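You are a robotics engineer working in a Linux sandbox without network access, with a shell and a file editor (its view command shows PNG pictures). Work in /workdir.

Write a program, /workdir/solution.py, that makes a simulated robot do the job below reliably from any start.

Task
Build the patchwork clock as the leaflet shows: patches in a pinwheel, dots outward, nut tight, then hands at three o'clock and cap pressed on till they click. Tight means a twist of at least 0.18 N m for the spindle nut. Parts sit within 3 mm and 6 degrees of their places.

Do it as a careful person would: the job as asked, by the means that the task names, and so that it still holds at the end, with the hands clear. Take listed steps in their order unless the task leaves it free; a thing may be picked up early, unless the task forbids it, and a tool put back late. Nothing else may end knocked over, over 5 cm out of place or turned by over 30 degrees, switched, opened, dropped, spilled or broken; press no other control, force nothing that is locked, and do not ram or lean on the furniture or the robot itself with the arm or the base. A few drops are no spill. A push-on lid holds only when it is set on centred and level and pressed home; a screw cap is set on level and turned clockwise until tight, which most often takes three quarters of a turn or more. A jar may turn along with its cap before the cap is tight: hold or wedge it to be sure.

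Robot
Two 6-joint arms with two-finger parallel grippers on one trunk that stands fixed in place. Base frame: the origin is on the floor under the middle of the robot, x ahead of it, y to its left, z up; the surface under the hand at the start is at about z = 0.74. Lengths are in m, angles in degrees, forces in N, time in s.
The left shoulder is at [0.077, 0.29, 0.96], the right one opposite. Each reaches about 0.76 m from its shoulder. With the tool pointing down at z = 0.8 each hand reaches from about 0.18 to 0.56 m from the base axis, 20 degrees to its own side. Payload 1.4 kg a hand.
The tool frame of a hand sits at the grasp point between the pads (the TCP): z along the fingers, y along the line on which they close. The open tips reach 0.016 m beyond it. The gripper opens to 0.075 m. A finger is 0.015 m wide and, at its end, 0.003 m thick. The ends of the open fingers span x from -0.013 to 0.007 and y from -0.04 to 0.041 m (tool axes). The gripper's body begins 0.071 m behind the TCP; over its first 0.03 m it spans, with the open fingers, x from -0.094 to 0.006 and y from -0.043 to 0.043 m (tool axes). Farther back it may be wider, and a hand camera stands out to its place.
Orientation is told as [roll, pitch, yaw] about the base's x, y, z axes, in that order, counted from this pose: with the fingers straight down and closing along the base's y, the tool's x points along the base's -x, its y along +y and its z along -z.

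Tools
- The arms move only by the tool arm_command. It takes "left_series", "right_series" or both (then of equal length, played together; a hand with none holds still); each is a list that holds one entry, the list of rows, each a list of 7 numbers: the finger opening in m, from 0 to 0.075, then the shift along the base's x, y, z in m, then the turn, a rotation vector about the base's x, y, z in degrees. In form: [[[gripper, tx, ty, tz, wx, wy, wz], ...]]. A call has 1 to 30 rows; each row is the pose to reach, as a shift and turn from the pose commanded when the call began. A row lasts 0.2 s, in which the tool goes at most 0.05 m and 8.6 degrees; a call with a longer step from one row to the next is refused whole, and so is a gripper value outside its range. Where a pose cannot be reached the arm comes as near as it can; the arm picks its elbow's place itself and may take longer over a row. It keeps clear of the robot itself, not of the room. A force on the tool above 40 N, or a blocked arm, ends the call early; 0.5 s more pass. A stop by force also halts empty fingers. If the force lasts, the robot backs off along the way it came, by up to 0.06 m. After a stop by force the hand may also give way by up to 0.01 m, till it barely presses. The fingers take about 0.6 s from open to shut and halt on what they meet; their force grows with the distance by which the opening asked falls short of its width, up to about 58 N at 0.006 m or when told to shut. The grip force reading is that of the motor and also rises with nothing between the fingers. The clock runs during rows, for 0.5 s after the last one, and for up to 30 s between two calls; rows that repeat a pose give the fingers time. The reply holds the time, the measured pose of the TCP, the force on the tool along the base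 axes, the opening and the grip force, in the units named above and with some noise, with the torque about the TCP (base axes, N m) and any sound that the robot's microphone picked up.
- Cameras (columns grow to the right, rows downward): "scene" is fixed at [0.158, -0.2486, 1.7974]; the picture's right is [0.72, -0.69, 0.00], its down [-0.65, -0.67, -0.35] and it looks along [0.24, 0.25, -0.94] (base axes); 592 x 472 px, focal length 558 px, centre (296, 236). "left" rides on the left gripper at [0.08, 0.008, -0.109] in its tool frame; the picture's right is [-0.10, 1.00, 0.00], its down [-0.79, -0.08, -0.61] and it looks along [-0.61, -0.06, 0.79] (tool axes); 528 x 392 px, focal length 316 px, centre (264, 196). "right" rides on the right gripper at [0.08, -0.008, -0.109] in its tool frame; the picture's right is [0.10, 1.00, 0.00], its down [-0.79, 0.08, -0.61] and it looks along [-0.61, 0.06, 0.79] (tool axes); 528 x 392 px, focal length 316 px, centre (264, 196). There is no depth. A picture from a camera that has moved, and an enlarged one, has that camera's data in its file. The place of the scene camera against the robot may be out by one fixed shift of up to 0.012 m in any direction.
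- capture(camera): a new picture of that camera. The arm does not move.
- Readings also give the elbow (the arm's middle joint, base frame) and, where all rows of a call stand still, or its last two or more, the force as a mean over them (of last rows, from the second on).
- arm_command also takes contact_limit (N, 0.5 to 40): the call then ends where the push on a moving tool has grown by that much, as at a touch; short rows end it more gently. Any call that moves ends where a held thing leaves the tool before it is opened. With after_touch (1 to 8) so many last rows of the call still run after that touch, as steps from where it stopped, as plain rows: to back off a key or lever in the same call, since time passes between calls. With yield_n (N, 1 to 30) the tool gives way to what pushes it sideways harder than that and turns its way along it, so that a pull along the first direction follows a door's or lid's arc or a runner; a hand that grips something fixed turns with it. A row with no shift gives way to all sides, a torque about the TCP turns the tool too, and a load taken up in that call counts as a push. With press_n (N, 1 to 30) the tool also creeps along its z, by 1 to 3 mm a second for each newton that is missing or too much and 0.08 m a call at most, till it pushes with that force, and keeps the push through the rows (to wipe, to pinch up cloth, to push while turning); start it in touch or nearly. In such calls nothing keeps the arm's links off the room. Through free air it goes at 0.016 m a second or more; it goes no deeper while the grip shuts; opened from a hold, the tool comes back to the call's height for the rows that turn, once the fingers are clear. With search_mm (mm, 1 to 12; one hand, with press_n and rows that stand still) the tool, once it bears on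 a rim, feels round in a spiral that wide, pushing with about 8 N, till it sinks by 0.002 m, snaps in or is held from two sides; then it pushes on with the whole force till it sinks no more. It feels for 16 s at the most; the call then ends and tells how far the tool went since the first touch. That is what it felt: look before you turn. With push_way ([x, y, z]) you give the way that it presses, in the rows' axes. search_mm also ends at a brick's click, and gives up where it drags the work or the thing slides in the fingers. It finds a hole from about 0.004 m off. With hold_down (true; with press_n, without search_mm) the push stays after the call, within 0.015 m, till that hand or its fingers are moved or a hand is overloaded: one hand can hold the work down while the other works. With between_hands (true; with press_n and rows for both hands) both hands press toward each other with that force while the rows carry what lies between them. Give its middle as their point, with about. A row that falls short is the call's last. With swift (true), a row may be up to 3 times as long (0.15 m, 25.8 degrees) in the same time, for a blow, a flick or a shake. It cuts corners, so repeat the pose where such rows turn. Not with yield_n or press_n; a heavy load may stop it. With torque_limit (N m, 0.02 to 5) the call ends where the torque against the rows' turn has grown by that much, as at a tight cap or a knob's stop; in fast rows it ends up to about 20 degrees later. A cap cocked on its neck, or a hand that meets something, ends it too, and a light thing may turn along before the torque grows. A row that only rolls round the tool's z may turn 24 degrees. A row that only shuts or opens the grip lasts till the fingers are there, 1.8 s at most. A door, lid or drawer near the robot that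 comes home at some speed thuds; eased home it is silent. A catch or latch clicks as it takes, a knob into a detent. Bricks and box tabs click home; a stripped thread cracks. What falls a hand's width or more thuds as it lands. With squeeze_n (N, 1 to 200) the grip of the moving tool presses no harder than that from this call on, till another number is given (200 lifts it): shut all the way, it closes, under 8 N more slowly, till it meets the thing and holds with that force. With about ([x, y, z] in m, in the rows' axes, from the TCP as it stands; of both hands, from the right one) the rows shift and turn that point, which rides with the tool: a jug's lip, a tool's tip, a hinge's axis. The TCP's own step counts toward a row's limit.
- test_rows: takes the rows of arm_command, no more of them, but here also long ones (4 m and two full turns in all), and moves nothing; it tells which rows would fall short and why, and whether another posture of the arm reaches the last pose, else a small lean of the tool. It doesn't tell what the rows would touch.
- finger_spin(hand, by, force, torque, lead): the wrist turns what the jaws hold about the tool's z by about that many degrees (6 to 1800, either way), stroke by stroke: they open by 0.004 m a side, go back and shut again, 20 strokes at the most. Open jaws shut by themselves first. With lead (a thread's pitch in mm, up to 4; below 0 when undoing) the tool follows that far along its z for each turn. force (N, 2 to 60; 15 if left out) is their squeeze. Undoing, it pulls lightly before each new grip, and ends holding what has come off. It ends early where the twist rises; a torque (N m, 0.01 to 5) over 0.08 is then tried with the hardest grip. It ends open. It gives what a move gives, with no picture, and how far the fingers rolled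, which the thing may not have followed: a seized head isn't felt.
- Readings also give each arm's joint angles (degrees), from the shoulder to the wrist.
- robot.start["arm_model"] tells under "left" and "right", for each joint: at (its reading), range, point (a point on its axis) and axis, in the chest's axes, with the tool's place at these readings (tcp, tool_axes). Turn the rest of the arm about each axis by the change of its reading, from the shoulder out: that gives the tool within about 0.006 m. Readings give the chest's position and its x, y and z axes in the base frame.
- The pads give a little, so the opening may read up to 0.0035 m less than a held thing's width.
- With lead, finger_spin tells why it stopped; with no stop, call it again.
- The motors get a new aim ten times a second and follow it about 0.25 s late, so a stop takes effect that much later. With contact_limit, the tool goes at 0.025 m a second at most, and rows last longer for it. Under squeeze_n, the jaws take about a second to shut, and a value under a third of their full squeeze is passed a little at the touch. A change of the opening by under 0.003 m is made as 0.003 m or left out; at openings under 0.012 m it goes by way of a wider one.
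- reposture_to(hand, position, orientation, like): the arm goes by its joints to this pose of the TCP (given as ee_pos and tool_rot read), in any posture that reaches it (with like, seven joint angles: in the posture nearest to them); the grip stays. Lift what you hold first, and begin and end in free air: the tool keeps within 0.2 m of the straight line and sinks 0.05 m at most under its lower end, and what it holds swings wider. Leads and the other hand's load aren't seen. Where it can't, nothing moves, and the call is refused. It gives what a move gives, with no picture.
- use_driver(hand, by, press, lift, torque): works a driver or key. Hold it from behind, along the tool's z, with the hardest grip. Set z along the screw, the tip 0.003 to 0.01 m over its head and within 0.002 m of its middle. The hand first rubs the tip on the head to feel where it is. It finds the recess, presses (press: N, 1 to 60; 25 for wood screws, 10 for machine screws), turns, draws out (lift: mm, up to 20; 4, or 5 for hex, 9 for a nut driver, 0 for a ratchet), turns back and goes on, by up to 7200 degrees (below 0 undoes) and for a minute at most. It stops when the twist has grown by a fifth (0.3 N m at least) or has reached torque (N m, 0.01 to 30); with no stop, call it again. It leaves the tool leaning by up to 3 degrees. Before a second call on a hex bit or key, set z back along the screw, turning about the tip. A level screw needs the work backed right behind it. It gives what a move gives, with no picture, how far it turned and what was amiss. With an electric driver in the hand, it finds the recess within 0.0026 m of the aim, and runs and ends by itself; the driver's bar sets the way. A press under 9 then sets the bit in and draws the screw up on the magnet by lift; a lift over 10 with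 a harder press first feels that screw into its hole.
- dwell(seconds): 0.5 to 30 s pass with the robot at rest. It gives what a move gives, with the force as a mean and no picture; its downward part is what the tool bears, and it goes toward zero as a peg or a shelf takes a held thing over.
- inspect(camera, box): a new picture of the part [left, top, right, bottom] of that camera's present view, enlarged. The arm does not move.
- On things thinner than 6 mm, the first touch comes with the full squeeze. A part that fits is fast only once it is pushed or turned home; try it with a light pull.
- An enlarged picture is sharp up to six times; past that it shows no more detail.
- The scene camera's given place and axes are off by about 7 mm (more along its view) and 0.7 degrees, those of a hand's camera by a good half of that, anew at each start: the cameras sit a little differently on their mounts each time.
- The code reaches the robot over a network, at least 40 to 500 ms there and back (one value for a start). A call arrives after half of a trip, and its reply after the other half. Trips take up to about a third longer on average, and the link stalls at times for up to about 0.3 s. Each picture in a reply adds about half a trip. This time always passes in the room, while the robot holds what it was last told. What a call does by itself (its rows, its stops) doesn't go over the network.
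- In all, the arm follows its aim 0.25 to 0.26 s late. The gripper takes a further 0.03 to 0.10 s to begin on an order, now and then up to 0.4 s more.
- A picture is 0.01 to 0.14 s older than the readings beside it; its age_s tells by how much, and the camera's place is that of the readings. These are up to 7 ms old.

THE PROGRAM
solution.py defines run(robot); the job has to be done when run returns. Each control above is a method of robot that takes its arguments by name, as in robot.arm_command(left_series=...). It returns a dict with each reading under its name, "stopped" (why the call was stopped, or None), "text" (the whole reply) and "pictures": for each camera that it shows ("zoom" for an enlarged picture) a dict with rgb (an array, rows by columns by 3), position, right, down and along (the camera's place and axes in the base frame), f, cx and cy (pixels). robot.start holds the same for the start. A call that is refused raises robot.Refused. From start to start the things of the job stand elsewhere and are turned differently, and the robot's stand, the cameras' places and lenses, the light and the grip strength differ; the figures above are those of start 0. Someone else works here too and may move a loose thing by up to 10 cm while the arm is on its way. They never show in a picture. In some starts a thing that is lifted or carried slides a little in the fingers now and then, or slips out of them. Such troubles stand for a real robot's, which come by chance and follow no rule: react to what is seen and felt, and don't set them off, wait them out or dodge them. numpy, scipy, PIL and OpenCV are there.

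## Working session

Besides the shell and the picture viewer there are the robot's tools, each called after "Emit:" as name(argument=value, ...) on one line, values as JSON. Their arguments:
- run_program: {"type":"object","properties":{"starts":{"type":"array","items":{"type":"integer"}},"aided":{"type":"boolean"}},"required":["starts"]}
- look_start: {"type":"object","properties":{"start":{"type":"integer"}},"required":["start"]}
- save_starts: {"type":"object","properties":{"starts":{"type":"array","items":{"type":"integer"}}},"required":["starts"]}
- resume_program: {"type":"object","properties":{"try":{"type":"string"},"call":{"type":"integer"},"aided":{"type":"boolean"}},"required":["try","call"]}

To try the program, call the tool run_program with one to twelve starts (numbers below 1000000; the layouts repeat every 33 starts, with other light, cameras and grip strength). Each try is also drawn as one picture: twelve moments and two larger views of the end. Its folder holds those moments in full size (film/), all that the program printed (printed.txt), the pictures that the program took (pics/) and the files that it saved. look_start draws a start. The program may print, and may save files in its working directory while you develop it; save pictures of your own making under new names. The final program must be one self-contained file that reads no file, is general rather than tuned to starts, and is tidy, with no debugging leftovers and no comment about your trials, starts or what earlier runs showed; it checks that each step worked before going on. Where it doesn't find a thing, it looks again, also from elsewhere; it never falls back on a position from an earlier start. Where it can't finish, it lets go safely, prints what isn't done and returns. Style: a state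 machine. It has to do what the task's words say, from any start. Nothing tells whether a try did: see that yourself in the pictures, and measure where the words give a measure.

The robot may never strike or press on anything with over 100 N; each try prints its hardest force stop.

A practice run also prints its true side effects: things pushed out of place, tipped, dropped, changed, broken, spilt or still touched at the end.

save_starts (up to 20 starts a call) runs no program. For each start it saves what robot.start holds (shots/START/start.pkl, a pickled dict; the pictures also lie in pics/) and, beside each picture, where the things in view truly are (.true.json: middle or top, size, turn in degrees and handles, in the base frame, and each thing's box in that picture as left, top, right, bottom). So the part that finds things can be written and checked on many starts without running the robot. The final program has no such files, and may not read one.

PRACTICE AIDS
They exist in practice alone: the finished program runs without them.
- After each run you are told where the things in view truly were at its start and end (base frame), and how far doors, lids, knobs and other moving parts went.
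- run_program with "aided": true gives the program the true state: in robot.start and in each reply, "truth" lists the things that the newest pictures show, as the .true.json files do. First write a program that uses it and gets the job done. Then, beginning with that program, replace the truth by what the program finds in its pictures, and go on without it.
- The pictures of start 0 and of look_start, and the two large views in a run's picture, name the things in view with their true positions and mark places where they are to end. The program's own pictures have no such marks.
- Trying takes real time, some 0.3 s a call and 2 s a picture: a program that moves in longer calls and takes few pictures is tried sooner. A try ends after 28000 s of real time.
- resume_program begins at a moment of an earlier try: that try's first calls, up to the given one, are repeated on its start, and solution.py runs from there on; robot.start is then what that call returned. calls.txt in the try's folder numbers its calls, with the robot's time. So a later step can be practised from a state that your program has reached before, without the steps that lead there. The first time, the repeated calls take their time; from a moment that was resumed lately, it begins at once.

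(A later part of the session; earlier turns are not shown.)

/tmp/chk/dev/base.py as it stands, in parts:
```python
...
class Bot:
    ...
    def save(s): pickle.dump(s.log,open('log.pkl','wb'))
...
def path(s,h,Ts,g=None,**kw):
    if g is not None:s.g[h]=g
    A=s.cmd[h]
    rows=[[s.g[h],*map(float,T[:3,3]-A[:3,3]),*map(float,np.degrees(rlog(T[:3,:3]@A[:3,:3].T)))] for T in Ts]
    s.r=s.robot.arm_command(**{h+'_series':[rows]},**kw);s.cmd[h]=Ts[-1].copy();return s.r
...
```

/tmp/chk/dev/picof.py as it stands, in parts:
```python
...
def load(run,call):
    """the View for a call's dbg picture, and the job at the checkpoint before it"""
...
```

```bash
cd /workdir && for f in when mont picl picof stub_309 stub_res devsol; do echo "== $f"; cat dev/$f.py; done; ls dev/rs dev/tr | head -40
```

```text
== when
import sys,json,glob,os
sys.path.insert(0,'/workdir/dev')
import importlib.util
spec=importlib.util.spec_from_file_location('sol','/workdir/dev/sol_062.py'); S=importlib.util.module_from_spec(spec); sys.modules['sol']=S; spec.loader.exec_module(S)
from sol import *
from PIL import Image
d=sys.argv[1]; a,b=int(sys.argv[2]),int(sys.argv[3])
fs=sorted(glob.glob(d+'/pics/*.json'),key=lambda f:int(os.path.basename(f).split('_')[0]))
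B=Bench(); 
for p in B.parts:
    if p.kind=='patch': p.seat=p.seats[0]
st=B.parts[1]
for f in fs:
    n=os.path.basename(f)[:-5]; k=int(n.split('_')[0])
    if not a<=k<=b or 'zoom' in n or 'scene' in n: continue
    j=json.load(open(f)); j['rgb']=np.array(Image.open(f[:-5]+'.png').convert('RGB'))
    cam=pose(np.c_[j['right'],j['down'],j['along']],np.array(j['position'])*1000)
    v=View(j,cam,[])
    B.clock=pose(rz(-2),(436,49,770))
    fit=B.track_clock(v)
    if not fit: print(n,'-'); continue
    C=fit.in_room; seat=st.seats[3]
    dot=apply(C@seat,[19,0,8.5]); px=v.project(apply(inv(cam),dot))
    if not v.contains(px,12): print(n,'out'); continue
    x,y=px.round().astype(int); r=20
    y0=max(y-r,0);x0=max(x-r,0)
    crop=v.rgb[y0:y+r,x0:x+r].min(2)>120
    nn,lab,stats,cen=cv2.connectedComponentsWithStats(crop.astype(np.uint8))
    i=1+np.argmin(norm(cen[1:]+(x0,y0)-px,axis=1)) if nn>1 else 0
    P=apply(inv(C@seat),v.on_level(cen[i]+(x0,y0),dot[2]))
    print(n,round(fit.score,2),(P[:2]-(19,0)).round(1),stats[i,4])
== mont
import sys
from PIL import Image
def mont(files,out,cols,scale=1.0):
    ims=[Image.open(f).convert('RGB') for f in files]
    ims=[i.resize((int(i.width*scale),int(i.height*scale)),Image.LANCZOS) for i in ims]
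    w=max(i.width for i in ims);h=max(i.height for i in ims)
    rows=(len(ims)+cols-1)//cols
    M=Image.new('RGB',(w*cols,h*rows))
    for k,i in enumerate(ims): M.paste(i,((k%cols)*w,(k//cols)*h))
    M.save(out)
if __name__=='__main__':
    mont(sys.argv[4:],sys.argv[1],int(sys.argv[2]),float(sys.argv[3]))
== picl
import sys,json,glob,os,numpy as np
d=sys.argv[1]; a,b=int(sys.argv[2]),int(sys.argv[3])
calls={int(l.split()[0]):l.split() for l in open(d+'/calls.txt')}
fs=sorted(glob.glob(d+'/pics/*.json'),key=lambda f:int(os.path.basename(f).split('_')[0]))
out=[]
for f in fs:
    n=os.path.basename(f)[:-5]; k=int(n.split('_')[0])
    if not a<=k<=b or 'zoom' in n or 'scene' in n: continue
    j=json.load(open(f))
    p=np.array(j['position'])*1000
    if p[2]>float(sys.argv[4]): out.append(f"{n}@{calls.get(k,['',''])[1]}:{p.round().astype(int).tolist()}")
print('  '.join(out))
== picof
from dv import *
from g_job import *
import json
from PIL import Image
def load(run,call):
    """the View for a call's dbg picture, and the job at the checkpoint before it"""
    d=glob.glob('/workdir/runs/'+run)[0];j=cv2.imread(sorted(glob.glob(f'{d}/dbg/{call:04d}_*'))[0],cv2.IMREAD_REDUCED_COLOR_8).astype(float)
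    calls=[l.split()[-1] for l in open(d+'/calls.txt')];first=int(open(d+'/calls.txt').readline().split()[0])
    F=[f for f in sorted(glob.glob(d+'/pics/*.png'),key=lambda f:int(os.path.basename(f).split('_')[0]))]
    k=len(F)-1-sum(c in('capture','inspect') for c in calls[call-first+1:])
    f=min(F[max(k-2,0):k+3],key=lambda f:np.abs(cv2.resize(cv2.imread(f),j.shape[1::-1],interpolation=cv2.INTER_AREA)-j).mean()+.01*(f!=F[k]))
    p=json.load(open(f[:-4]+'.json'));p['rgb']=np.array(Image.open(f).convert('RGB'))
    cks=sorted(glob.glob(d+'/ck/*.pkl'));job,_=restore([c for c in cks if int(os.path.basename(c)[:4])<=call][-1],None)
    return p,job
def view_of(p,job,name,width=75):
    arm=[a for a in job.arms if a.name==name][0];s=pickle.load(open('/workdir/shots/0/start.pkl','rb'))
    m0=inv(toolp(s,name))@campose(s['pictures'][name]);arm.q=inverse(arm.side,campose(p)@inv(m0));arm.width=width
    return arm._view(p)
== stub_309
import sys; sys.path.insert(0,'/workdir/dev')
from devsol import *
def run(robot):
    def hook(job,state):
        if state.__name__ in ('tamp','choose','plan'):
            note('TRUTH',[(t['centre'],t['tilt']) for t in job.robot.capture(camera='scene')['truth'] if t['name']=='hour strip'])
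        if job.bench.parts[10].seat is not None or TR['calls']>500: raise StopIteration
    def after(job,state):
        P=job.bench.parts
        for p in P[:10]: p.seat=p.seats[0]
        for i in range(4): P[1+i].seat=P[1+i].seats[i]
        P[9].fastenings=1; job.strokes=10; job.part=P[9]
        job.run(state)
    robot.start['pictures']['right']=robot.capture(camera='right')['pictures']['right']
    main(robot,hook=hook,after=after)
== stub_res
import sys; sys.path.insert(0,'/workdir/dev')
from devsol import *
def run(robot):
    S={}
    def hook(job,state):
        S.setdefault('p',job.part);S.setdefault('c',TR['calls'])
        if S['p'].seat is not None or TR['calls']>S['c']+@N@: raise StopIteration
    main(robot,resume='/workdir/runs/@CK@.pkl',hook=hook)
== devsol
import os
os.environ['OPENBLAS_NUM_THREADS']='1'
import sys,traceback
sys.path.insert(0,'/workdir/src')
from g_job import *
def main(robot,resume=None,hook=None,after=None,pics=True,skip=()):
    TR["skip"]=skip
    robot=Counted(robot);TR['pics']=pics;TR['hook']=hook
    try:
        if resume: job,state=restore(resume,robot)
        else: job=Job(robot);state=job.begin
        if after: after(job,state)
        else: job.run(state)
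    except StopIteration: pass
    except Exception:
        note(traceback.format_exc());print(traceback.format_exc()[-600:])
    note('END',TR['t'])
    try: verdict(robot.capture(camera='scene').get('truth'))
    except Exception: note(traceback.format_exc())
def verdict(truth):
    if not truth: return
    c=[t for t in truth if t['name']=='clock board'][0];R=rz(c['yaw']+90);o=np.array(c['centre'])*1000-R@(12,0,0);o[2]=0
    out=[];bad=[];k=0;n=0
    for t in truth:
        p=R.T@(np.array(t['centre'])*1000-o);y=t['yaw']-c['yaw'];nm=t['name']
        if nm=='clock patch': w=rz(-90*k)@(40.5,40.5,776);y=wrap(y+90*k);k+=1
        elif nm=='hour strip': a=90*round(math.atan2(p[1],p[0])/DEG/90);w=rz(a)@(40.5,0,771);y=wrap(y-a)
        elif nm=='centre square': w=(0,0,779);y=wrap(y,90)
        elif nm=='spindle nut': w=(0,0,792.5);y=0
        elif nm=='hour hand': w=(0,-18.5,803.5);y=wrap(y)
        elif nm=='minute hand': w=(30,0,813.5);y=wrap(y)
        elif nm=='spindle cap': w=(0,0,825);y=0
        else: continue
        n+=1;d=norm(p-w);tl=min(t['tilt'],180-t['tilt']);s=f"{nm.split()[-1]} {d:.1f}/{y:.0f}/{tl}";out.append(s)
        if d>2.8 or abs(y)>5.5 or tl>5.5: bad.append(s)
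    note('VERDICT','OK' if n==13 and not bad else f'BAD seen {n} {bad}');note('  truth',' '.join(out))
def is_start(robot,*ns):
    def key(s): return np.r_[s['left_ee_pos'],s['right_ee_pos'],s['pictures']['scene']['position']]
    return any(np.abs(key(robot.start)-key(pickle.load(open(f'/workdir/shots/{n}/start.pkl','rb')))).max()<6e-4 for n in ns)
dev/rs
dev/tr
```

```bash
cd /workdir && cat src/e_world.py | sed -n 1,175p
```

```text
from d_arm import *  #DEV


# ---------------------------------------------------------------- the parts and the bench

SNAPPING = ("hand", "cap")
FASTENED = ("nut", *SNAPPING)
PASSED = 1.6  # how far below a ledge a part must be seen to count as past it
POCKET_LEDGES = {"strip": [(6.0, 0.4)], "patch": [(8.4, 1.2), (6.0, 0.4)]}
FAIR, SURE = 0.72, 0.8  # the scores from which a sighting is acted on, and is not doubted
TUMBLED = 52.0  # the tilt from which a part has to be set upright first
PLAY = {"patch": np.array([0.5, 0.5, 0.15, 0.3, 0.3, 1.2]), "nut": np.array([0.2, 0.2, 0.4, 3, 3, 90])}


class Part:
    """A part, where it is (None while that is unknown) and how it is gripped and seated."""

    def __init__(self, kind, name, shape, seats, tips, hole=0.0, symmetry=360):
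        self.kind, self.name, self.shape = kind, name, shape
        self.seats = seats          # poses in the clock's frame, any of which will do
        self.tips = tips            # height of the fingertips over its origin
        self.symmetry = symmetry    # the turn after which it looks the same; 0 if it is round
        self.on_spindle = hole > 0
        # The heights over its seat at which it can catch on the way down, each with the play it has there.
        self.ledges = [(top - seats[0][2, 3], hole - radius) for top, radius in SPINDLE_STEPS
                       if 0 < hole - radius < (5 if top == SPINDLE_TOP else 2.5)] or POCKET_LEDGES[kind]
        self.body = shape.pieces[-1].corners
        self.hub = self.body.mean(0)
        self.foot = shape.corners[:, 2].min()
        self.T = self.seat = self.last_seen = None
        self.belief, self.askew, self.failed_grasps = 0.0, False, []
        self.attempts = self.searches = self.relays = self.fastenings = 0

    def above(self, seat, height=None):
        """A pose on the way down to a seat; without a height, one that is clear of the spindle."""
        if height is None:
            height = SPINDLE_TOP + 16 - seat[2, 3] - self.foot
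        return shifted(seat, height * Z + unit(seat[:3, 3] * (1, 1, 0)) * np.clip(height / 2 - 5, 0, 8))

    def next_ledge(self, height):
        return next((ledge for ledge in self.ledges if ledge[0] < height + PASSED), self.ledges[-1])

    def sits(self, T, seat, eye):
        """Whether a pose that is seen from a point, both in the clock's frame, is that of a seat but for its turn."""
        shift, sight = (T - seat)[:3, 3], unit(T[:3, 3] - eye)
        shift -= sight * np.clip(shift @ sight, -3, 3)
        return (np.abs(shift) < (1.8, 1.8, 1.2)).all() and tilt_of(T) < (13 if self.on_spindle else 3.5)

    def clamped(self, T, way):
        """What becomes of a pose in the tool's frame when the fingers shut, roughly some way in the part's frame."""
        by_rim = self.kind in FASTENED and abs(way[2]) < 0.8
        across = unit(way * (1, 1, 0)) if by_rim else np.sign(way) * (np.abs(way) == np.abs(way).max())
        R = turn_onto(T[:3, :3] @ across, Y) @ T[:3, :3]
        return pose(R, apply(T, self.hub) * (1, 0, 1) - R @ self.hub)

    def lies_at(self, T, belief=1.0):
        self.T, self.seat, self.belief = T, None, belief

    def lose(self):
        if self.T is not None:
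            self.last_seen = self.T[:3, 3]
        self.lies_at(None, 0.0)

    def resting_rotations(self, tumbled):
        if tumbled:
            leans = [rx(90), rx(180)]
            if self.symmetry == 360:
                leans += [rx(-90), rx(135), rx(-135), ry(90), ry(-90), ry(18), ry(-18), rx(18), rx(-18)]
        elif self.kind == "hand":
            leans = [rx(a) for a in (0, 40, -40, 90, -90, 180)] + [ry(20), ry(-25)]
        else:
            leans = [rx(a) for a in ((0, 43, -43) if self.kind == "strip" else (0,))]
        return [rz(yaw) @ lean for lean in leans for yaw in range(0, 360 if tumbled else self.symmetry or 1, 10)]

    def turned_like(self, T, other):
        """Of the poses that look the same as T, the one nearest to another."""
        yaw = yaw_of(inv(T) @ other)
        return T @ pose(rz(yaw - wrap(yaw, self.symmetry) if self.symmetry else yaw))

    def upright(self, T):
        """The square and the nut are alike on both faces; a round part is taken to lean along its x."""
        if self.kind in ("square", "nut") and T[2, 2] < 0:
            T = T @ pose(rx(180), 2 * self.shape.middle)
        return T if self.symmetry else T @ pose(rz(math.atan2(T[2, 1], T[2, 0]) / DEG))


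def parts_in_order():
    def seats(x, y, z, yaws):
        return [pose(rz(yaw), rz(yaw) @ (x, y, z)) for yaw in yaws]

    quarters, all_round = range(0, 360, 90), range(0, 360, 15)
    return [
        Part("square", "centre square", square_shape(), seats(0, 0, 0, np.add(quarters, 1.5)), 10, 5.65, 90),
        *[Part("strip", f"strip {i + 1}", strip_shape(), seats(PITCH, 0, 0, quarters), 1.5) for i in range(4)],
        *[Part("patch", f"{colour} patch", patch_shape(colour), seats(PITCH, PITCH, 0, [-90 * i]), 9.5)
          for i, colour in enumerate(("red", "teal", "yellow", "blue"))],
        Part("nut", "nut", nut_shape(), seats(0, 0, 18, all_round), 2, 5.53, 0),
        Part("hand", "hour hand", hand_shape(8.95, 3.88, 32.3, 6.37, 45.85), seats(0, 0, 29, [-90]), 1.5, 3.84),
        Part("hand", "minute hand", hand_shape(7.95, 2.85, 48, 3.9, 67.8), seats(0, 0, 39, [0]), 1.5, 2.86),
        Part("cap", "cap", cap_shape(), seats(0, 0, 49, all_round), 1.5, 1.85, 0),
    ]


class Slab:
    """A level board or bar on which parts lie."""

    def __init__(self, T, half):
        self.T, self.half = T, np.array(half, float)
        across = [np.linspace(-half, half, int(half / 2) + 1) for half in self.half]
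        self.skin = apply(T, at_height(np.array(list(itertools.product(*across))), 0))

    def level(self, points, margin):
        inside = (np.abs(apply(inv(self.T), points)[:, :2]) < self.half + margin).all(1)
        return np.where(inside, self.T[2, 3], TABLE)


class Bench:
    """What is known of the things on the table."""

    CELLS = np.mgrid[150:750:2.0, -550:600:2.0, TABLE + 6:TABLE + 7].T[0].swapaxes(0, 1)
    TAB = at_height(np.array(list(itertools.product((97, 101), (-10, -7, 7, 10)))), -7)

    def __init__(self):
        self.parts, self.clock_shape = parts_in_order(), clock_shape()
        self.clock, self.clock_lost, self.tab_votes = None, True, np.zeros(4)
        self.slabs, self.board_edges = [], np.zeros((2, *self.CELLS.shape[:2]), np.float32)
        self.false_alarms = []

    def bodies(self, but, clock=None):
        """The shapes and poses of the known things but one; the clock may be supposed to be at another pose."""
        clock = self.clock if clock is None else clock
        things = [(part.shape, part.T if part.seat is None else clock @ part.seat) for part in self.parts]
        return [(shape, T) for shape, T in things + [(self.clock_shape, clock)] if T is not None and shape is not but]

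    def hulls(self, but, near, clock=None):
        return [hull for shape, T in self.bodies(but, clock) if norm(T[:3, 3] - near) < 150 for hull in shape.hulls(T)]

    def obstacles(self, but=None):
        return np.vstack([apply(T, shape.skin) for shape, T in self.bodies(but)] + [slab.skin for slab in self.slabs])

    def level(self, points, margin=0.0):
        return np.max([np.full(len(points), TABLE)] + [slab.level(points, margin) for slab in self.slabs], axis=0)

    def over_clock(self, point, margin=0.0):
        return np.abs(apply(inv(self.clock), point)[:2]).max() < 82 + margin

    def near_leaflet(self, points):
        """The leaflet leans back behind the parts board."""
        return (points[:, 0] > self.slabs[1].T[0, 3] + 200 + 0.25 * (points[:, 2] - TABLE)).any()

    def past_leaflet(self, point):
        """How far a point lies past the line from which a thing that is seen there may be a picture in the leaflet."""
        x, y, _ = point - (self.slabs[0].T + self.slabs[1].T)[:3, 3] / 2
        return max(x - 165, 0) * (abs(y) < 250)

    def next_part(self):
        """The leaflet's next part; of the strips, one that may be lying in the others' way comes first."""
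        loose = [part for part in self.parts if part.seat is None]
        if loose and loose[0].kind == "strip":
            return min((part for part in loose if part.kind == "strip"),
                       key=lambda part: (part.searches, -2 if part.T is None else -int(self.over_clock(part.T[:3, 3]))))
        return next(iter(loose), None)

    def seated(self, kind):
        return [part for part in self.parts if part.seat is not None and part.kind == kind]

    def free_seats(self, part):
        taken = [other.seat for other in self.seated("strip") if part.kind == "strip"]
        return [seat for seat in part.seats if all(norm(seat[:3, 3] - T[:3, 3]) > 10 for T in taken)]

    def seat_near(self, part):
        """The free seat in which a part may be sitting already, if any."""
        T = inv(self.clock) @ part.T
        if part.fastenings or part.kind not in FASTENED:
            return next((seat for seat in self.free_seats(part) if norm((seat - T)[:3, 3]) < 8), None)
```

```bash
cd /workdir && sed -e 's/sol_062/sol_072/; s/pose(rz(-2),(436,49,770))/pose(rz(-9),(490,45,770))/' dev/when.py > dev/when2.py && ls runs/072_start333/pics | sort -n | tail -3 && time OPENBLAS_NUM_THREADS=1 timeout 560 python3 dev/when2.py runs/072_start333 900 1750 | awk '{printf "%s | ", $0} END{print ""}' | cut -c1-9000
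```

```text
1765_left.png
1766_zoom.json
1766_zoom.png
902_left out | 906_left 0.58 [0.2 0.2] 100 | 919_left 0.66 [ 0.2 -0.1] 195 | 923_left 0.57 [0.3 0.1] 94 | 944_right out | 947_right out | 949_right out | 952_right out | 954_right out | 956_right out | 958_right out | 960_right out | 965_right 0.59 [0.5 5.9] 441 | 967_right 0.59 [0.4 6.1] 439 | 969_right 0.59 [0.3 6. ] 463 | 971_right 0.59 [0.4 6. ] 456 | 973_right 0.59 [0.3 6.1] 447 | 975_right 0.6 [0.4 6.1] 469 | 977_right 0.59 [0.4 6. ] 445 | 979_right 0.59 [0.2 6.2] 448 | 985_right 0.59 [0.1 6.4] 448 | 1001_left out | 1004_left - | 1006_left - | 1017_left out | 1020_left out | 1022_left - | 1024_left - | 1035_left - | 1038_left - | 1048_left out | 1051_left - | 1053_left - | 1064_left out | 1067_left - | 1069_left - | 1071_left out | 1073_left - | 1075_left - | 1085_left out | 1088_left - | 1099_left out | 1102_left - | 1104_left - | 1106_left out | 1108_left - | 1110_left - | 1120_left out | 1123_left - | 1134_left out | 1137_left - | 1139_left - | 1149_left - | 1152_left - | 1154_left - | 1156_left - | 1167_left out | 1170_left - | 1172_left - | 1183_left out | 1186_left - | 1188_left - | 1190_left - | 1192_left - | 1194_left - | 1196_left - | 1198_left out | 1200_left - | 1211_left out | 1215_left 0.58 [6.2 4.8] 118 | 1228_left 0.6 [1.1 3.7] 227 | 1233_left 0.59 [8.1 2.1] 100 | 1240_right 0.57 [0.5 3.7] 238 | 1244_right 0.71 [-2.2  0. ] 225 | 1248_right 0.64 [-1.8 -9.2] 908 | 1252_right 0.57 [-0.1  4.2] 227 | 1256_right 0.7 [-1.9  0.1] 236 | 1260_right 0.7 [-1.2 -8.5] 943 | 1266_left 0.56 [6.  4.7] 109 | 1270_left 0.69 [1.2 3.6] 208 | 1274_left 0.65 [8.1 0. ] 115 | 1278_left - | 1280_left 0.64 [ 9.6 -0.2] 211 | 1282_left 0.58 [10.5  1.1] 166 | 1284_left 0.61 [ 8.1 -0.3] 117 | 1286_left 0.62 [8.8 2.5] 86 | 1287_left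 0.61 [9.  2.4] 82 | 1289_left 0.59 [-0.4 -5.4] 3 | 1298_left 0.62 [6.5 4.5] 119 | 1302_left 0.59 [1.4 3.6] 225 | 1306_left 0.6 [7.8 0.8] 100 | 1312_right 0.58 [0.8 3.9] 239 | 1316_right 0.69 [-1.6 -0.1] 233 | 1320_right 0.63 [8.2 9.2] 89 | 1324_right 0.58 [-1.2  5.6] 246 | 1325_right 0.58 [-1.2  5.6] 244 | 1327_right - | 1335_right 0.6 [-0.4  4.1] 214 | 1339_right 0.66 [-2.1  0. ] 246 | 1343_right 0.65 [-1.6 -8.9] 903 | 1350_left 0.58 [5.7 4.6] 116 | 1354_left 0.61 [0.9 3.6] 229 | 1358_left 0.61 [6.6 0.7] 108 | 1362_left 0.64 [9.9 2.8] 72 | 1364_left 0.6 [9.2 2.2] 95 | 1365_left 0.62 [9.2 2.2] 90 | 1367_left 0.62 [ 6.  -7.2] 16 | 1375_left 0.6 [7.7 4.6] 131 | 1379_left 0.62 [2.5 3.4] 224 | 1383_left 0.6 [8.7 0.2] 102 | 1389_right 0.61 [1.4 4.1] 226 | 1393_right 0.69 [-0.6 -0.1] 251 | 1397_right 0.65 [9.3 8.9] 93 | 1401_right 0.61 [1.2 4.1] 220 | 1415_right 0.72 [-0.7 -0.2] 247 | 1422_right 0.64 [9.3 8.9] 92 | 1428_left 0.72 [7.6 4.6] 116 | 1432_left 0.65 [2.6 3.4] 202 | 1436_left 0.65 [ 9.6 -0.2] 111 | 1484_left out | 1487_left out | 1489_left out | 1491_left out | 1493_left out | 1495_left out | 1497_left out | 1503_left - | 1506_left - | 1509_left out | 1511_left - | 1513_left out | 1519_left - | 1529_left out | 1535_right - | 1546_right - | 1555_right - | 1566_right out | 1606_right - | 1630_left 0.59 [6.6 4.8] 234 | 1633_left 0.64 [6.6 4.7] 255 | 1635_left 0.58 [6.6 4.8] 273 | 1637_left 0.58 [6.8 5. ] 260 | 1639_left 0.59 [7.1 4.9] 270 | 1643_left 0.57 [6.6 5. ] 269 | 1645_left 0.56 [6.4 4.9] 282 | 1647_left 0.56 [6.8 5.1] 277 | 1651_left 0.55 [6.5 5.2] 286 | 1656_left - | 1668_left 0.69 [6.3 4.4] 246 | 1687_right out | 1690_right out | 1692_right out | 1694_right out | 1696_right out | 1698_right out | 1701_right out | 1703_right out | 1706_right out | 1708_right out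 | 1710_right out | 1722_right out | 1727_right 0.57 [1.3 3.9] 226 | 1743_right 0.71 [-0.8 -0.1] 233 | 1750_right 0.68 [ 9.4 10.2] 88 | 
real	6m28.379s
user	6m19.957s
sys	0m0.844s
```

```bash
cd /workdir && P=runs/072_start333/pics; ls $P | grep png | sort -n | awk -F_ '$1>=895 && $1<=1010' | tr '\n' ' '; python3 dev/mont.py dev/m1.png 3 1.0 $P/906_left.png $P/919_left.png $P/923_left.png $P/944_right.png $P/965_right.png $P/1240_right.png
```

```text
895_zoom.png 896_left.png 902_left.png 903_zoom.png 906_left.png 907_zoom.png 908_zoom.png 909_zoom.png 910_zoom.png 911_zoom.png 912_zoom.png 913_zoom.png 914_zoom.png 915_zoom.png 919_left.png 920_zoom.png 923_left.png 924_zoom.png 929_zoom.png 931_zoom.png 933_zoom.png 935_zoom.png 937_zoom.png 940_zoom.png 943_zoom.png 944_right.png 945_zoom.png 947_right.png 949_right.png 951_zoom.png 952_right.png 954_right.png 956_right.png 958_right.png 960_right.png 964_zoom.png 965_right.png 967_right.png 969_right.png 971_right.png 973_right.png 975_right.png 977_right.png 979_right.png 984_zoom.png 985_right.png 1001_left.png 1002_zoom.png 1004_left.png 1006_left.png 
```

View /workdir/dev/m1.png

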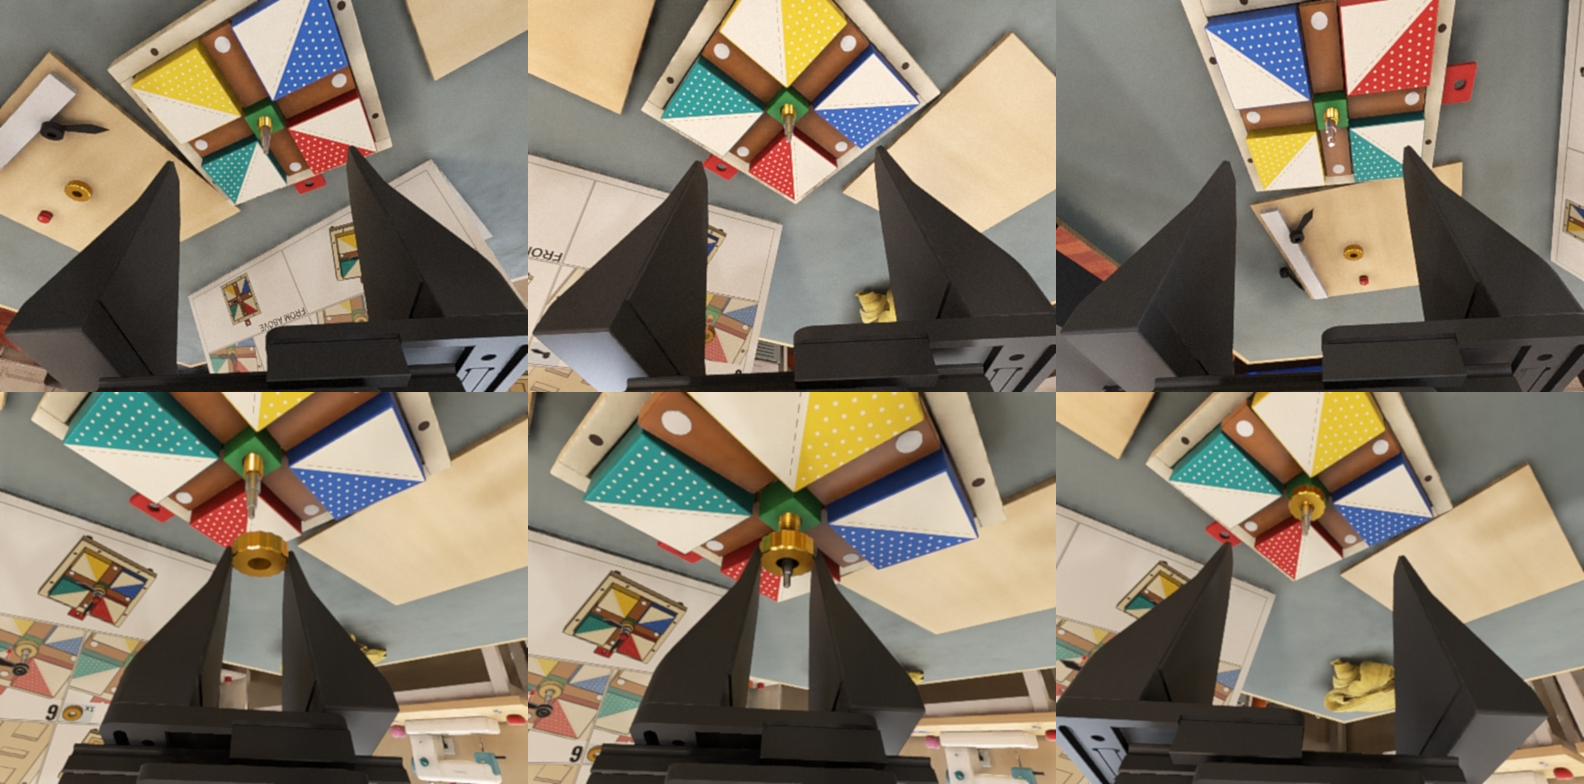

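```bash
cd /workdir && P=runs/072_start333/pics; python3 - <<'E'
from PIL import Image, ImageDraw
P='runs/072_start333/pics/'
names='944 947 949 952 954 956 958 960 965 967 979 985'.split()
M=Image.new('RGB',(1600,3*260))
for k,n in enumerate(names):
    im=Image.open(P+n+'_right.png').convert('RGB').crop((90,0,290,130)).resize((400,260),Image.LANCZOS)
    ImageDraw.Draw(im).text((3,3),n,fill='red')
    M.paste(im,((k%4)*400,(k//4)*260))
M.save('dev/m1.png')
E
python3 - <<'E'
import json,glob,os,numpy as np
P='/workdir/runs/072_start333/'
calls=[l.split() for l in open(P+'calls.txt')]
pc=[c for c in calls if c[-1] in('capture','inspect')]
fs=sorted(glob.glob(P+'pics/*.json'),key=lambda f:int(os.path.basename(f).split('_')[0]))[3:]
print(len(pc),len(fs))
for f in fs:
    k=int(os.path.basename(f).split('_')[0])
    if 919<=k<=967: j=json.load(open(f)); print(os.path.basename(f),np.round(np.array(j['position'])*1000,1),[ (a,j[a]) for a in j if 'time' in a or 'call' in a])
E
```

```text
755 755
919_left.json [ 376.2  -26.6 1004.8] []
920_zoom.json [ 376.2  -26.6 1004.8] []
923_left.json [524.9 163.  998.2] []
924_zoom.json [524.9 163.  998.2] []
929_zoom.json [ 434.7 -306.   865.3] []
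931_zoom.json [ 437.3 -299.   844.1] []
933_zoom.json [ 439.2 -296.6  837.1] []
935_zoom.json [ 438.7 -295.2  830.9] []
937_zoom.json [ 438.7 -294.9  830.3] []
940_zoom.json [ 437.1 -301.5  853.8] []
943_zoom.json [394.2 -24.4 926.2] []
944_right.json [394.2 -24.4 926.2] []
945_zoom.json [394.2 -24.4 926.2] []
947_right.json [394.7 -25.1 926.2] []
949_right.json [394.5 -26.6 914.2] []
951_zoom.json [393.8 -27.1 908.9] []
952_right.json [393.8 -27.3 908.9] []
954_right.json [393.7 -26.7 902.8] []
956_right.json [394.5 -26.7 896.1] []
958_right.json [395.6 -25.2 895.5] []
960_right.json [394.3 -26.6 895.5] []
964_zoom.json [393.6 -26.6 890.6] []
965_right.json [393.6 -26.6 890.6] []
967_right.json [393.3 -26.4 886.4] []
```

View /workdir/dev/m1.png

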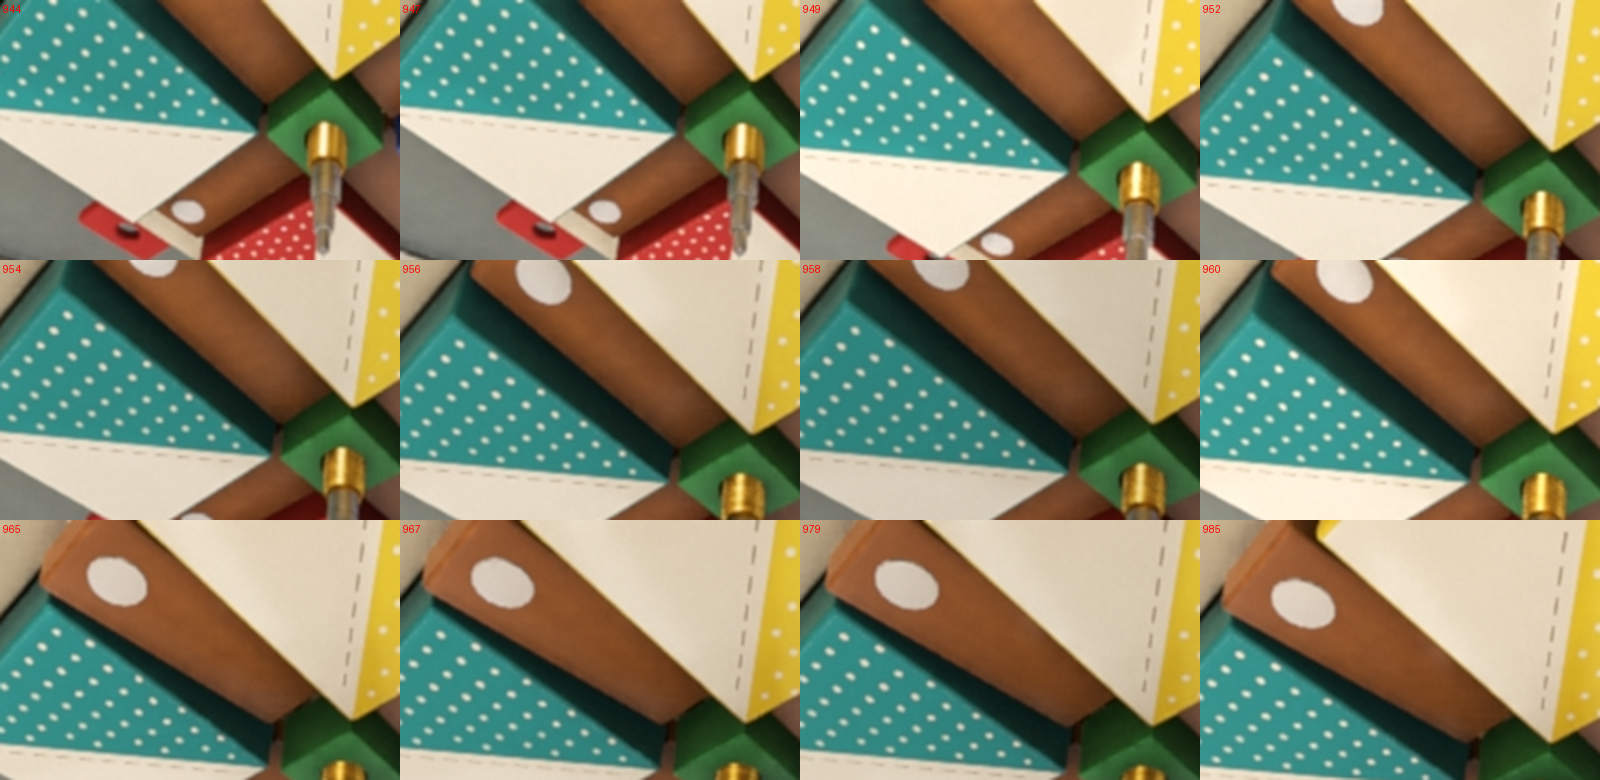

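```bash
cd /workdir && grep -n "def strip_shape" -A16 src/b_shapes.py; grep -n "def clock_shape" -A42 src/b_shapes.py; grep -n "def patch_shape" -A14 src/b_shapes.py; grep -n "def square_shape" -A8 src/b_shapes.py; grep -n "^[A-Z_, ]* = " src/b_shapes.py
```

```text
177:def strip_shape():
178-    """The dot lies toward +x."""
179-    shape = Shape("brown").bulk(rectangle(14.5, 5.5), -TENON, 0).block(rectangle(28, 11.3), 0, 8.1, 1.2)
180-    return shape.light_print(circle(5.05, 20, 19), 8.5, 180)
181-
182-
183-def square_shape():
184-    shape = Shape("green", 1.3).block(rectangle(11.3, 11.3), 0, 18, 0.8)
185-    return shape.mark(circle(5.65), 18, DARK_INSIDE, 0.6).mark(circle(5.65), 0, DARK_INSIDE, 0.6, -1)
186-
187-
188-def nut_shape():
189-    return Shape("brass", 1.0, 0.2).ring(12.8, 9).bore(5.53, 9, 1.5)
190-
191-
192-def cap_shape():
193-    shape = Shape("red", 0.7).drum(6.8, 7, 10.05, (6.8, 7, 0, 1), (6.8, 10.05, 0, 62))
204:def clock_shape():
205-    """The origin is at the spindle's foot, and x points to twelve o'clock."""
206-    shape = Shape("wood", 5.0).bulk(rectangle(12, 15, 94), -12, -6)
207-    shape.bulk(circle(5, 8), 0, 28.5).bulk(circle(3.2, 8), 28.5, SPINDLE_TOP)
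208-    shape.solids = shape.pieces + [Hull.prism(rectangle(82, 82), -12, -0.6)]
209-    shape.block(rectangle(82.1, 82.1), -12, 4.5, 0.8, 0.3)
210-    for quarter in range(4):
211-        R = rz(90 * quarter)[:2, :2].T
212-        shape.solids.append(Hull.prism(rectangle(6, 82, 76) @ R, 0, 4.5))
213-        shape.mark(rectangle(15.25, 15.25, PITCH, PITCH) @ R, 0, DARK_INSIDE, 0.8)
214-        shape.mark(rectangle(15.25, 6.2, PITCH) @ R, 0, DARK_INSIDE, 0.8)
215-    shape.mark(rectangle(70, 70), 4.5, DARK_INSIDE, 0.3)
216-    for x, y, z in RIM_DOTS:
217-        shape.mark(circle(2.45, 10, x, y), z, DARK_INSIDE, 2)
218-    return shape
219-
220-
221-def fingers_shape(opening):
222-    """The outlines of the fingers that their own camera sees, in the tool's frame."""
223-    shape = Shape("black", 0.8)
224-    lines = [((6.5, 2.66, 14), (6.5, 7.41, -12.55), Y, 1), ((6.5, 7.41, -12.55), (6.5, 16.77, -35), Y, 0.5),
225-             ((-7.38, 0, 14), (-37.73, 0, -30), -Y, 0.3), ((5.5, 0, 15.8), (5.5, 2.45, 15.8), X, 8)]
226-    for mirror, (a, b, out, weight) in itertools.product([(1, 1, 1), (1, -1, 1)], lines):
227-        shape.line((a + Y * opening / 2) * mirror, (b + Y * opening / 2) * mirror, out * mirror, X, 0,
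228-                   DARK_INSIDE, weight)
229-    return shape
230-
231-
232-# Height along the tool's z, rear edge along its x and thickness, for sections through a finger.
233-FINGER_SECTIONS = [(15.8, -5, 2.7), (-12.5, -28, 7.8), (-30, -45, 15.5), (-42, -63, 23), (-48, -88, 36),
234-                   (-71, -90, 41)]
235-FINGER_FRONT = 6.5
236-
237-
238-def finger_hulls(side):
239-    rings = [[(x, side * y, z) for x in (rear, FINGER_FRONT) for y in (0, thick)]
240-             for z, rear, thick in FINGER_SECTIONS]
241-    return [Hull(a + b, black=True) for a, b in zip(rings, rings[1:])]
242-
243-
244-FINGERS = {side: finger_hulls(side) for side in (-1, 1)}
245-PALM = Hull.prism(rectangle(50, 48, -44), -90, -57, black=True)
246-
171:def patch_shape(colour):
172-    """The cream half lies on the side of +y and -x."""
173-    shape = Shape(colour, 2.5).bulk(rectangle(14.5, 14.5), -TENON, 0).block(rectangle(28.05, 28.05), 0, 18, 1.1)
174-    return shape.light_print(rectangle(27, 27)[:3], 18.25, 90)
175-
176-
177-def strip_shape():
178-    """The dot lies toward +x."""
179-    shape = Shape("brown").bulk(rectangle(14.5, 5.5), -TENON, 0).block(rectangle(28, 11.3), 0, 8.1, 1.2)
180-    return shape.light_print(circle(5.05, 20, 19), 8.5, 180)
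181-
182-
183-def square_shape():
184-    shape = Shape("green", 1.3).block(rectangle(11.3, 11.3), 0, 18, 0.8)
185-    return shape.mark(circle(5.65), 18, DARK_INSIDE, 0.6).mark(circle(5.65), 0, DARK_INSIDE, 0.6, -1)
183:def square_shape():
184-    shape = Shape("green", 1.3).block(rectangle(11.3, 11.3), 0, 18, 0.8)
185-    return shape.mark(circle(5.65), 18, DARK_INSIDE, 0.6).mark(circle(5.65), 0, DARK_INSIDE, 0.6, -1)
186-
187-
188-def nut_shape():
189-    return Shape("brass", 1.0, 0.2).ring(12.8, 9).bore(5.53, 9, 1.5)
190-
191-
6:OUTLINE, CREASE, LIGHT_INSIDE, DARK_INSIDE = range(4)
7:BODY, LIGHT, OTHER = 1, 2, 3
8:TABLE = 740.0
9:CLOCK_FLOOR = TABLE + 30
10:PITCH = 40.5
11:TENON = 6.0
12:FACE_TOP = 18.0
13:SPINDLE_TOP = 55.0
14:THREAD_LEAD = 1.5
15:SPINDLE_STEPS = [(SPINDLE_TOP, 1.6), (49.0, 2.6), (39.0, 3.6), (28.5, 5.0)]  # top and radius of each step
16:RIM_DOTS = np.array([rz(90 * quarter) @ (76, 43.88 * side, 4.45) for quarter in range(4) for side in (-1, 1)])
211:        R = rz(90 * quarter)[:2, :2].T
233:FINGER_SECTIONS = [(15.8, -5, 2.7), (-12.5, -28, 7.8), (-30, -45, 15.5), (-42, -63, 23), (-48, -88, 36),
235:FINGER_FRONT = 6.5
244:FINGERS = {side: finger_hulls(side) for side in (-1, 1)}
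245:PALM = Hull.prism(rectangle(50, 48, -44), -90, -57, black=True)
```

```bash
cd /workdir && P=runs/072_start333/pics; ls $P | grep png | sort -n | awk -F_ '$1>=1212 && $1<=1440' | tr '\n' ' '; python3 dev/mont.py dev/m1.png 3 1.0 $P/1241_zoom.png $P/1245_zoom.png $P/1249_zoom.png $P/1289_left.png $P/1327_right.png $P/1367_left.png $P/1390_zoom.png $P/1394_zoom.png $P/1398_zoom.png
```

```text
1212_zoom.png 1215_left.png 1216_zoom.png 1217_zoom.png 1218_zoom.png 1219_zoom.png 1220_zoom.png 1221_zoom.png 1222_zoom.png 1223_zoom.png 1224_zoom.png 1225_zoom.png 1228_left.png 1229_zoom.png 1230_zoom.png 1233_left.png 1234_zoom.png 1240_right.png 1241_zoom.png 1244_right.png 1245_zoom.png 1248_right.png 1249_zoom.png 1252_right.png 1253_zoom.png 1256_right.png 1257_zoom.png 1260_right.png 1261_zoom.png 1266_left.png 1267_zoom.png 1270_left.png 1271_zoom.png 1274_left.png 1275_zoom.png 1278_left.png 1280_left.png 1282_left.png 1284_left.png 1286_left.png 1287_left.png 1289_left.png 1298_left.png 1299_zoom.png 1302_left.png 1303_zoom.png 1306_left.png 1307_zoom.png 1312_right.png 1313_zoom.png 1316_right.png 1317_zoom.png 1320_right.png 1321_zoom.png 1324_right.png 1325_right.png 1327_right.png 1335_right.png 1336_zoom.png 1339_right.png 1340_zoom.png 1343_right.png 1344_zoom.png 1350_left.png 1351_zoom.png 1354_left.png 1355_zoom.png 1358_left.png 1359_zoom.png 1362_left.png 1364_left.png 1365_left.png 1367_left.png 1375_left.png 1376_zoom.png 1379_left.png 1380_zoom.png 1383_left.png 1384_zoom.png 1389_right.png 1390_zoom.png 1393_right.png 1394_zoom.png 1397_right.png 1398_zoom.png 1401_right.png 1402_zoom.png 1403_zoom.png 1404_zoom.png 1405_zoom.png 1406_zoom.png 1407_zoom.png 1408_zoom.png 1409_zoom.png 1410_zoom.png 1411_zoom.png 1415_right.png 1416_zoom.png 1417_zoom.png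 1418_zoom.png 1419_zoom.png 1422_right.png 1423_zoom.png 1428_left.png 1429_zoom.png 1432_left.png 1433_zoom.png 1436_left.png 1437_zoom.png 
```

View /workdir/dev/m1.png

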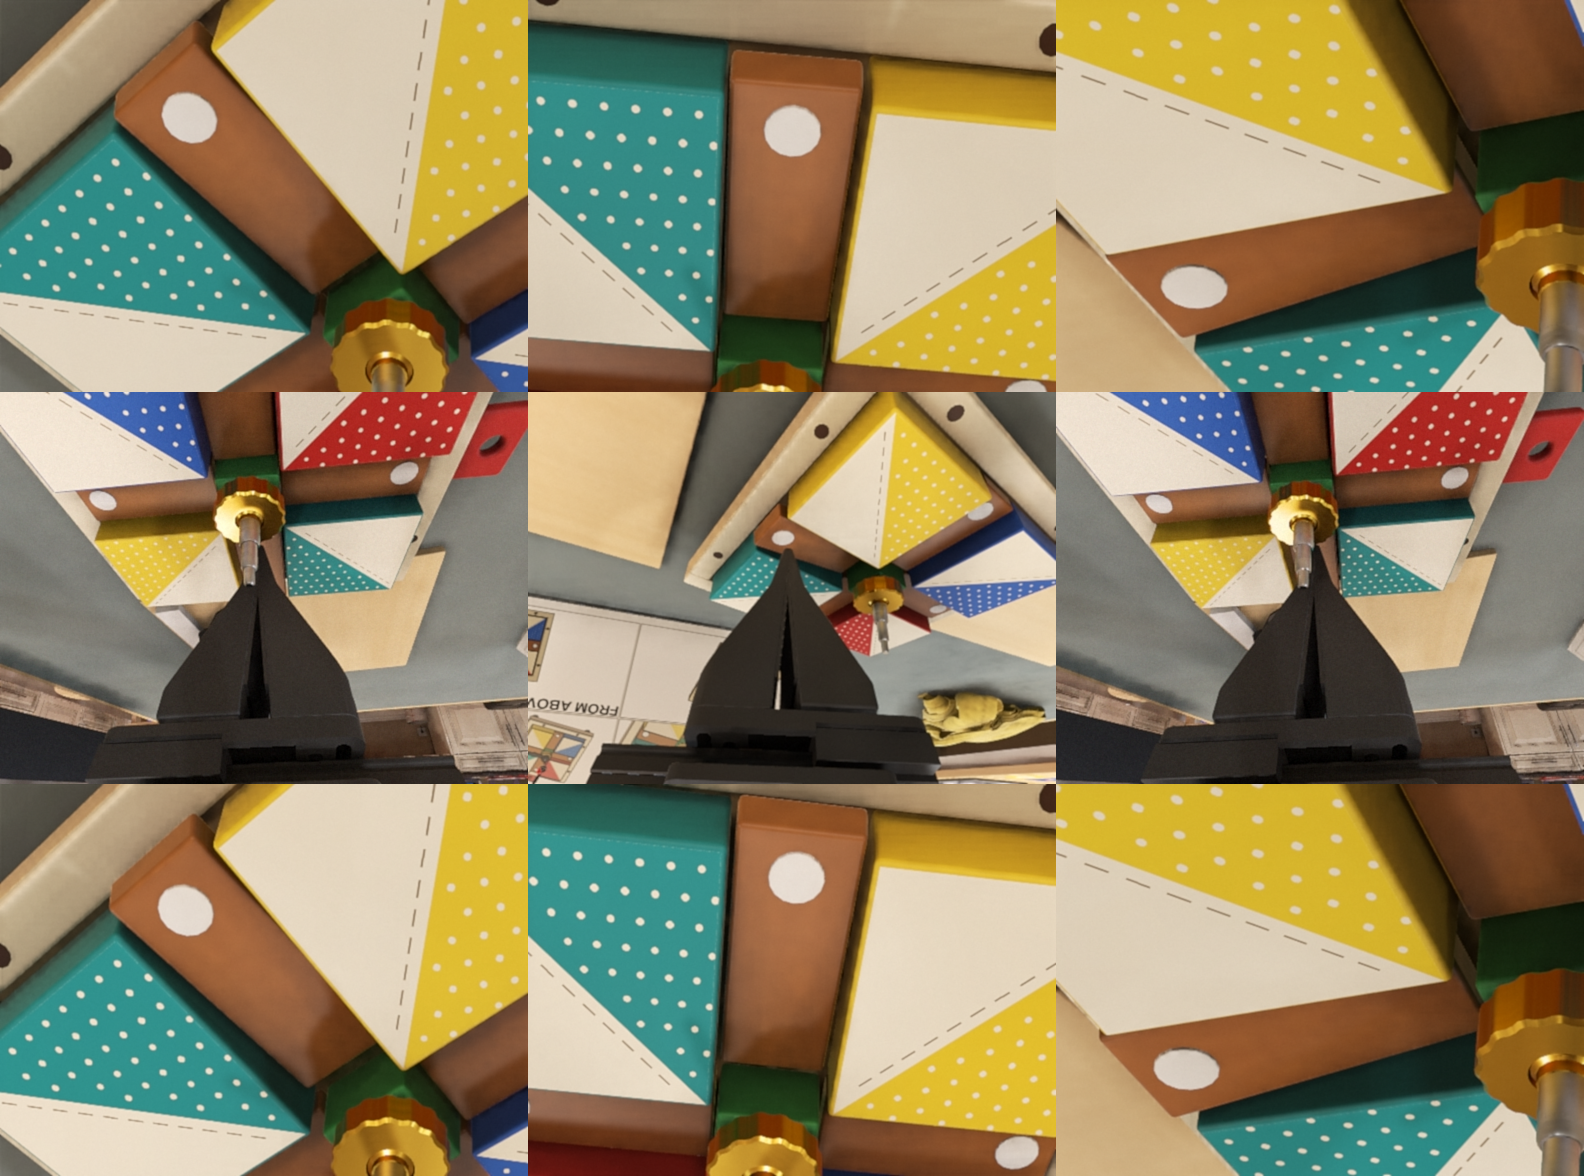

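```bash
cd /workdir && ls -d runs/06[3-9]* runs/07[01]* | tr '\n' ' '; for r in runs/06[3-8]*; do echo "== $r"; head -1 $r/calls.txt; grep -h "TRUTH\|tamped\|STATE tamp" $r/trace.txt | cut -c1-220 | uniq -f1 | head -12; done
```

```text
runs/063_start309 runs/064_start309 runs/065_start309 runs/066_start309 runs/067_start309 runs/068_start309 runs/069_start321 runs/069_start322 runs/069_start323 runs/069_start324 runs/069_start325 runs/069_start326 runs/069_start327 runs/069_start328 runs/069_start329 runs/069_start330 runs/069_start331 runs/069_start332 runs/070_start213 runs/071_start213 == runs/063_start309
1 1.0 s reposture_to
== runs/064_start309
1 1.0 s reposture_to
== runs/065_start309
1 1.0 s reposture_to
== runs/066_start309
1 1.0 s reposture_to
[133] TRUTH [([0.396, 0.05, 0.771], 0), ([0.438, 0.089, 0.771], 0), ([0.477, 0.047, 0.771], 0), ([0.436, 0.009, 0.775], 8)]
[200] STATE tamp t 1856.60 cpu 55.78
[201] TRUTH [([0.396, 0.05, 0.771], 0), ([0.438, 0.089, 0.771], 0), ([0.477, 0.047, 0.771], 0), ([0.436, 0.009, 0.775], 8)]
[243] STATE tamp t 1941.20 cpu 59.03
[244] TRUTH [([0.396, 0.05, 0.771], 0), ([0.438, 0.089, 0.771], 0), ([0.477, 0.047, 0.771], 0), ([0.436, 0.009, 0.775], 8)]
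[286] STATE tamp t 2026.20 cpu 62.10
[287] TRUTH [([0.396, 0.05, 0.771], 0), ([0.438, 0.089, 0.771], 0), ([0.477, 0.047, 0.771], 0), ([0.436, 0.009, 0.775], 8)]
[302] TRUTH [([0.396, 0.05, 0.771], 0), ([0.438, 0.089, 0.771], 0), ([0.477, 0.047, 0.771], 0), ([0.435, 0.009, 0.775], 8)]
== runs/067_start309
1 1.0 s reposture_to
== runs/068_start309
1 1.0 s reposture_to
[200] STATE tamp t 0.00 cpu 0.59
[220]   tamped [-22.97  -2.35   8.7 ]grep: runs/063_start309/trace.txt: No such file or directory
grep: runs/064_start309/trace.txt: No such file or directory
```

```bash
cd /workdir && python3 - <<'E'
import json,glob,os,numpy as np
P='/workdir/runs/072_start333/'
calls=[l.split() for l in open(P+'calls.txt')]
pc=[c for c in calls if c[-1] in('capture','inspect')]
fs=sorted(glob.glob(P+'pics/*.json'),key=lambda f:int(os.path.basename(f).split('_')[0]))[3:]
for f,c in zip(fs,pc):
    k=int(os.path.basename(f).split('_')[0])
    if k in(958,960,964,965,1200,1211,1212,1215,1240,1274,1275,1278): print(os.path.basename(f),c)
E
sed -n 1158,1172p runs/072_start333/calls.txt; cat runs/068*/solution.py
```

```text
958_right.json ['900', '1114.4', 's', 'capture']
960_right.json ['902', '1116.1', 's', 'capture']
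964_zoom.json ['905', '1119.5', 's', 'inspect']
965_right.json ['906', '1119.8', 's', 'capture']
1200_left.json ['1135', '1577.1', 's', 'capture']
1211_left.json ['1146', '1591.3', 's', 'capture']
1212_zoom.json ['1147', '1591.8', 's', 'inspect']
1215_left.json ['1150', '1598.2', 's', 'capture']
1240_right.json ['1174', '1629.0', 's', 'capture']
1274_left.json ['1208', '1684.1', 's', 'capture']
1275_zoom.json ['1209', '1684.5', 's', 'inspect']
1278_left.json ['1212', '1688.4', 's', 'capture']
1158 1601.6 s inspect
1159 1602.2 s inspect
1160 1602.8 s inspect
1161 1606.9 s arm_command
1162 1607.8 s reposture_to
1163 1608.0 s capture
1164 1608.4 s inspect
1165 1609.0 s inspect
1166 1615.2 s arm_command
1167 1616.1 s reposture_to
1168 1616.3 s capture
1169 1616.8 s inspect
1170 1622.0 s arm_command
1171 1622.9 s reposture_to
1172 1628.0 s arm_command
import sys; sys.path.insert(0,'/workdir/dev')
from devsol import *
def run(robot):
    def hook(job,state):
        if job.bench.parts[4].seat is not None or TR['calls']>420: raise StopIteration
    def after(job,state):
        job.choice=Planner(job.bench,job.arms,job.part).tamping(job.part.seats[3])
        job.run(state)
    main(robot,resume='/workdir/runs/066_start309/ck/0200_tamp.pkl',after=after,hook=hook)
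```

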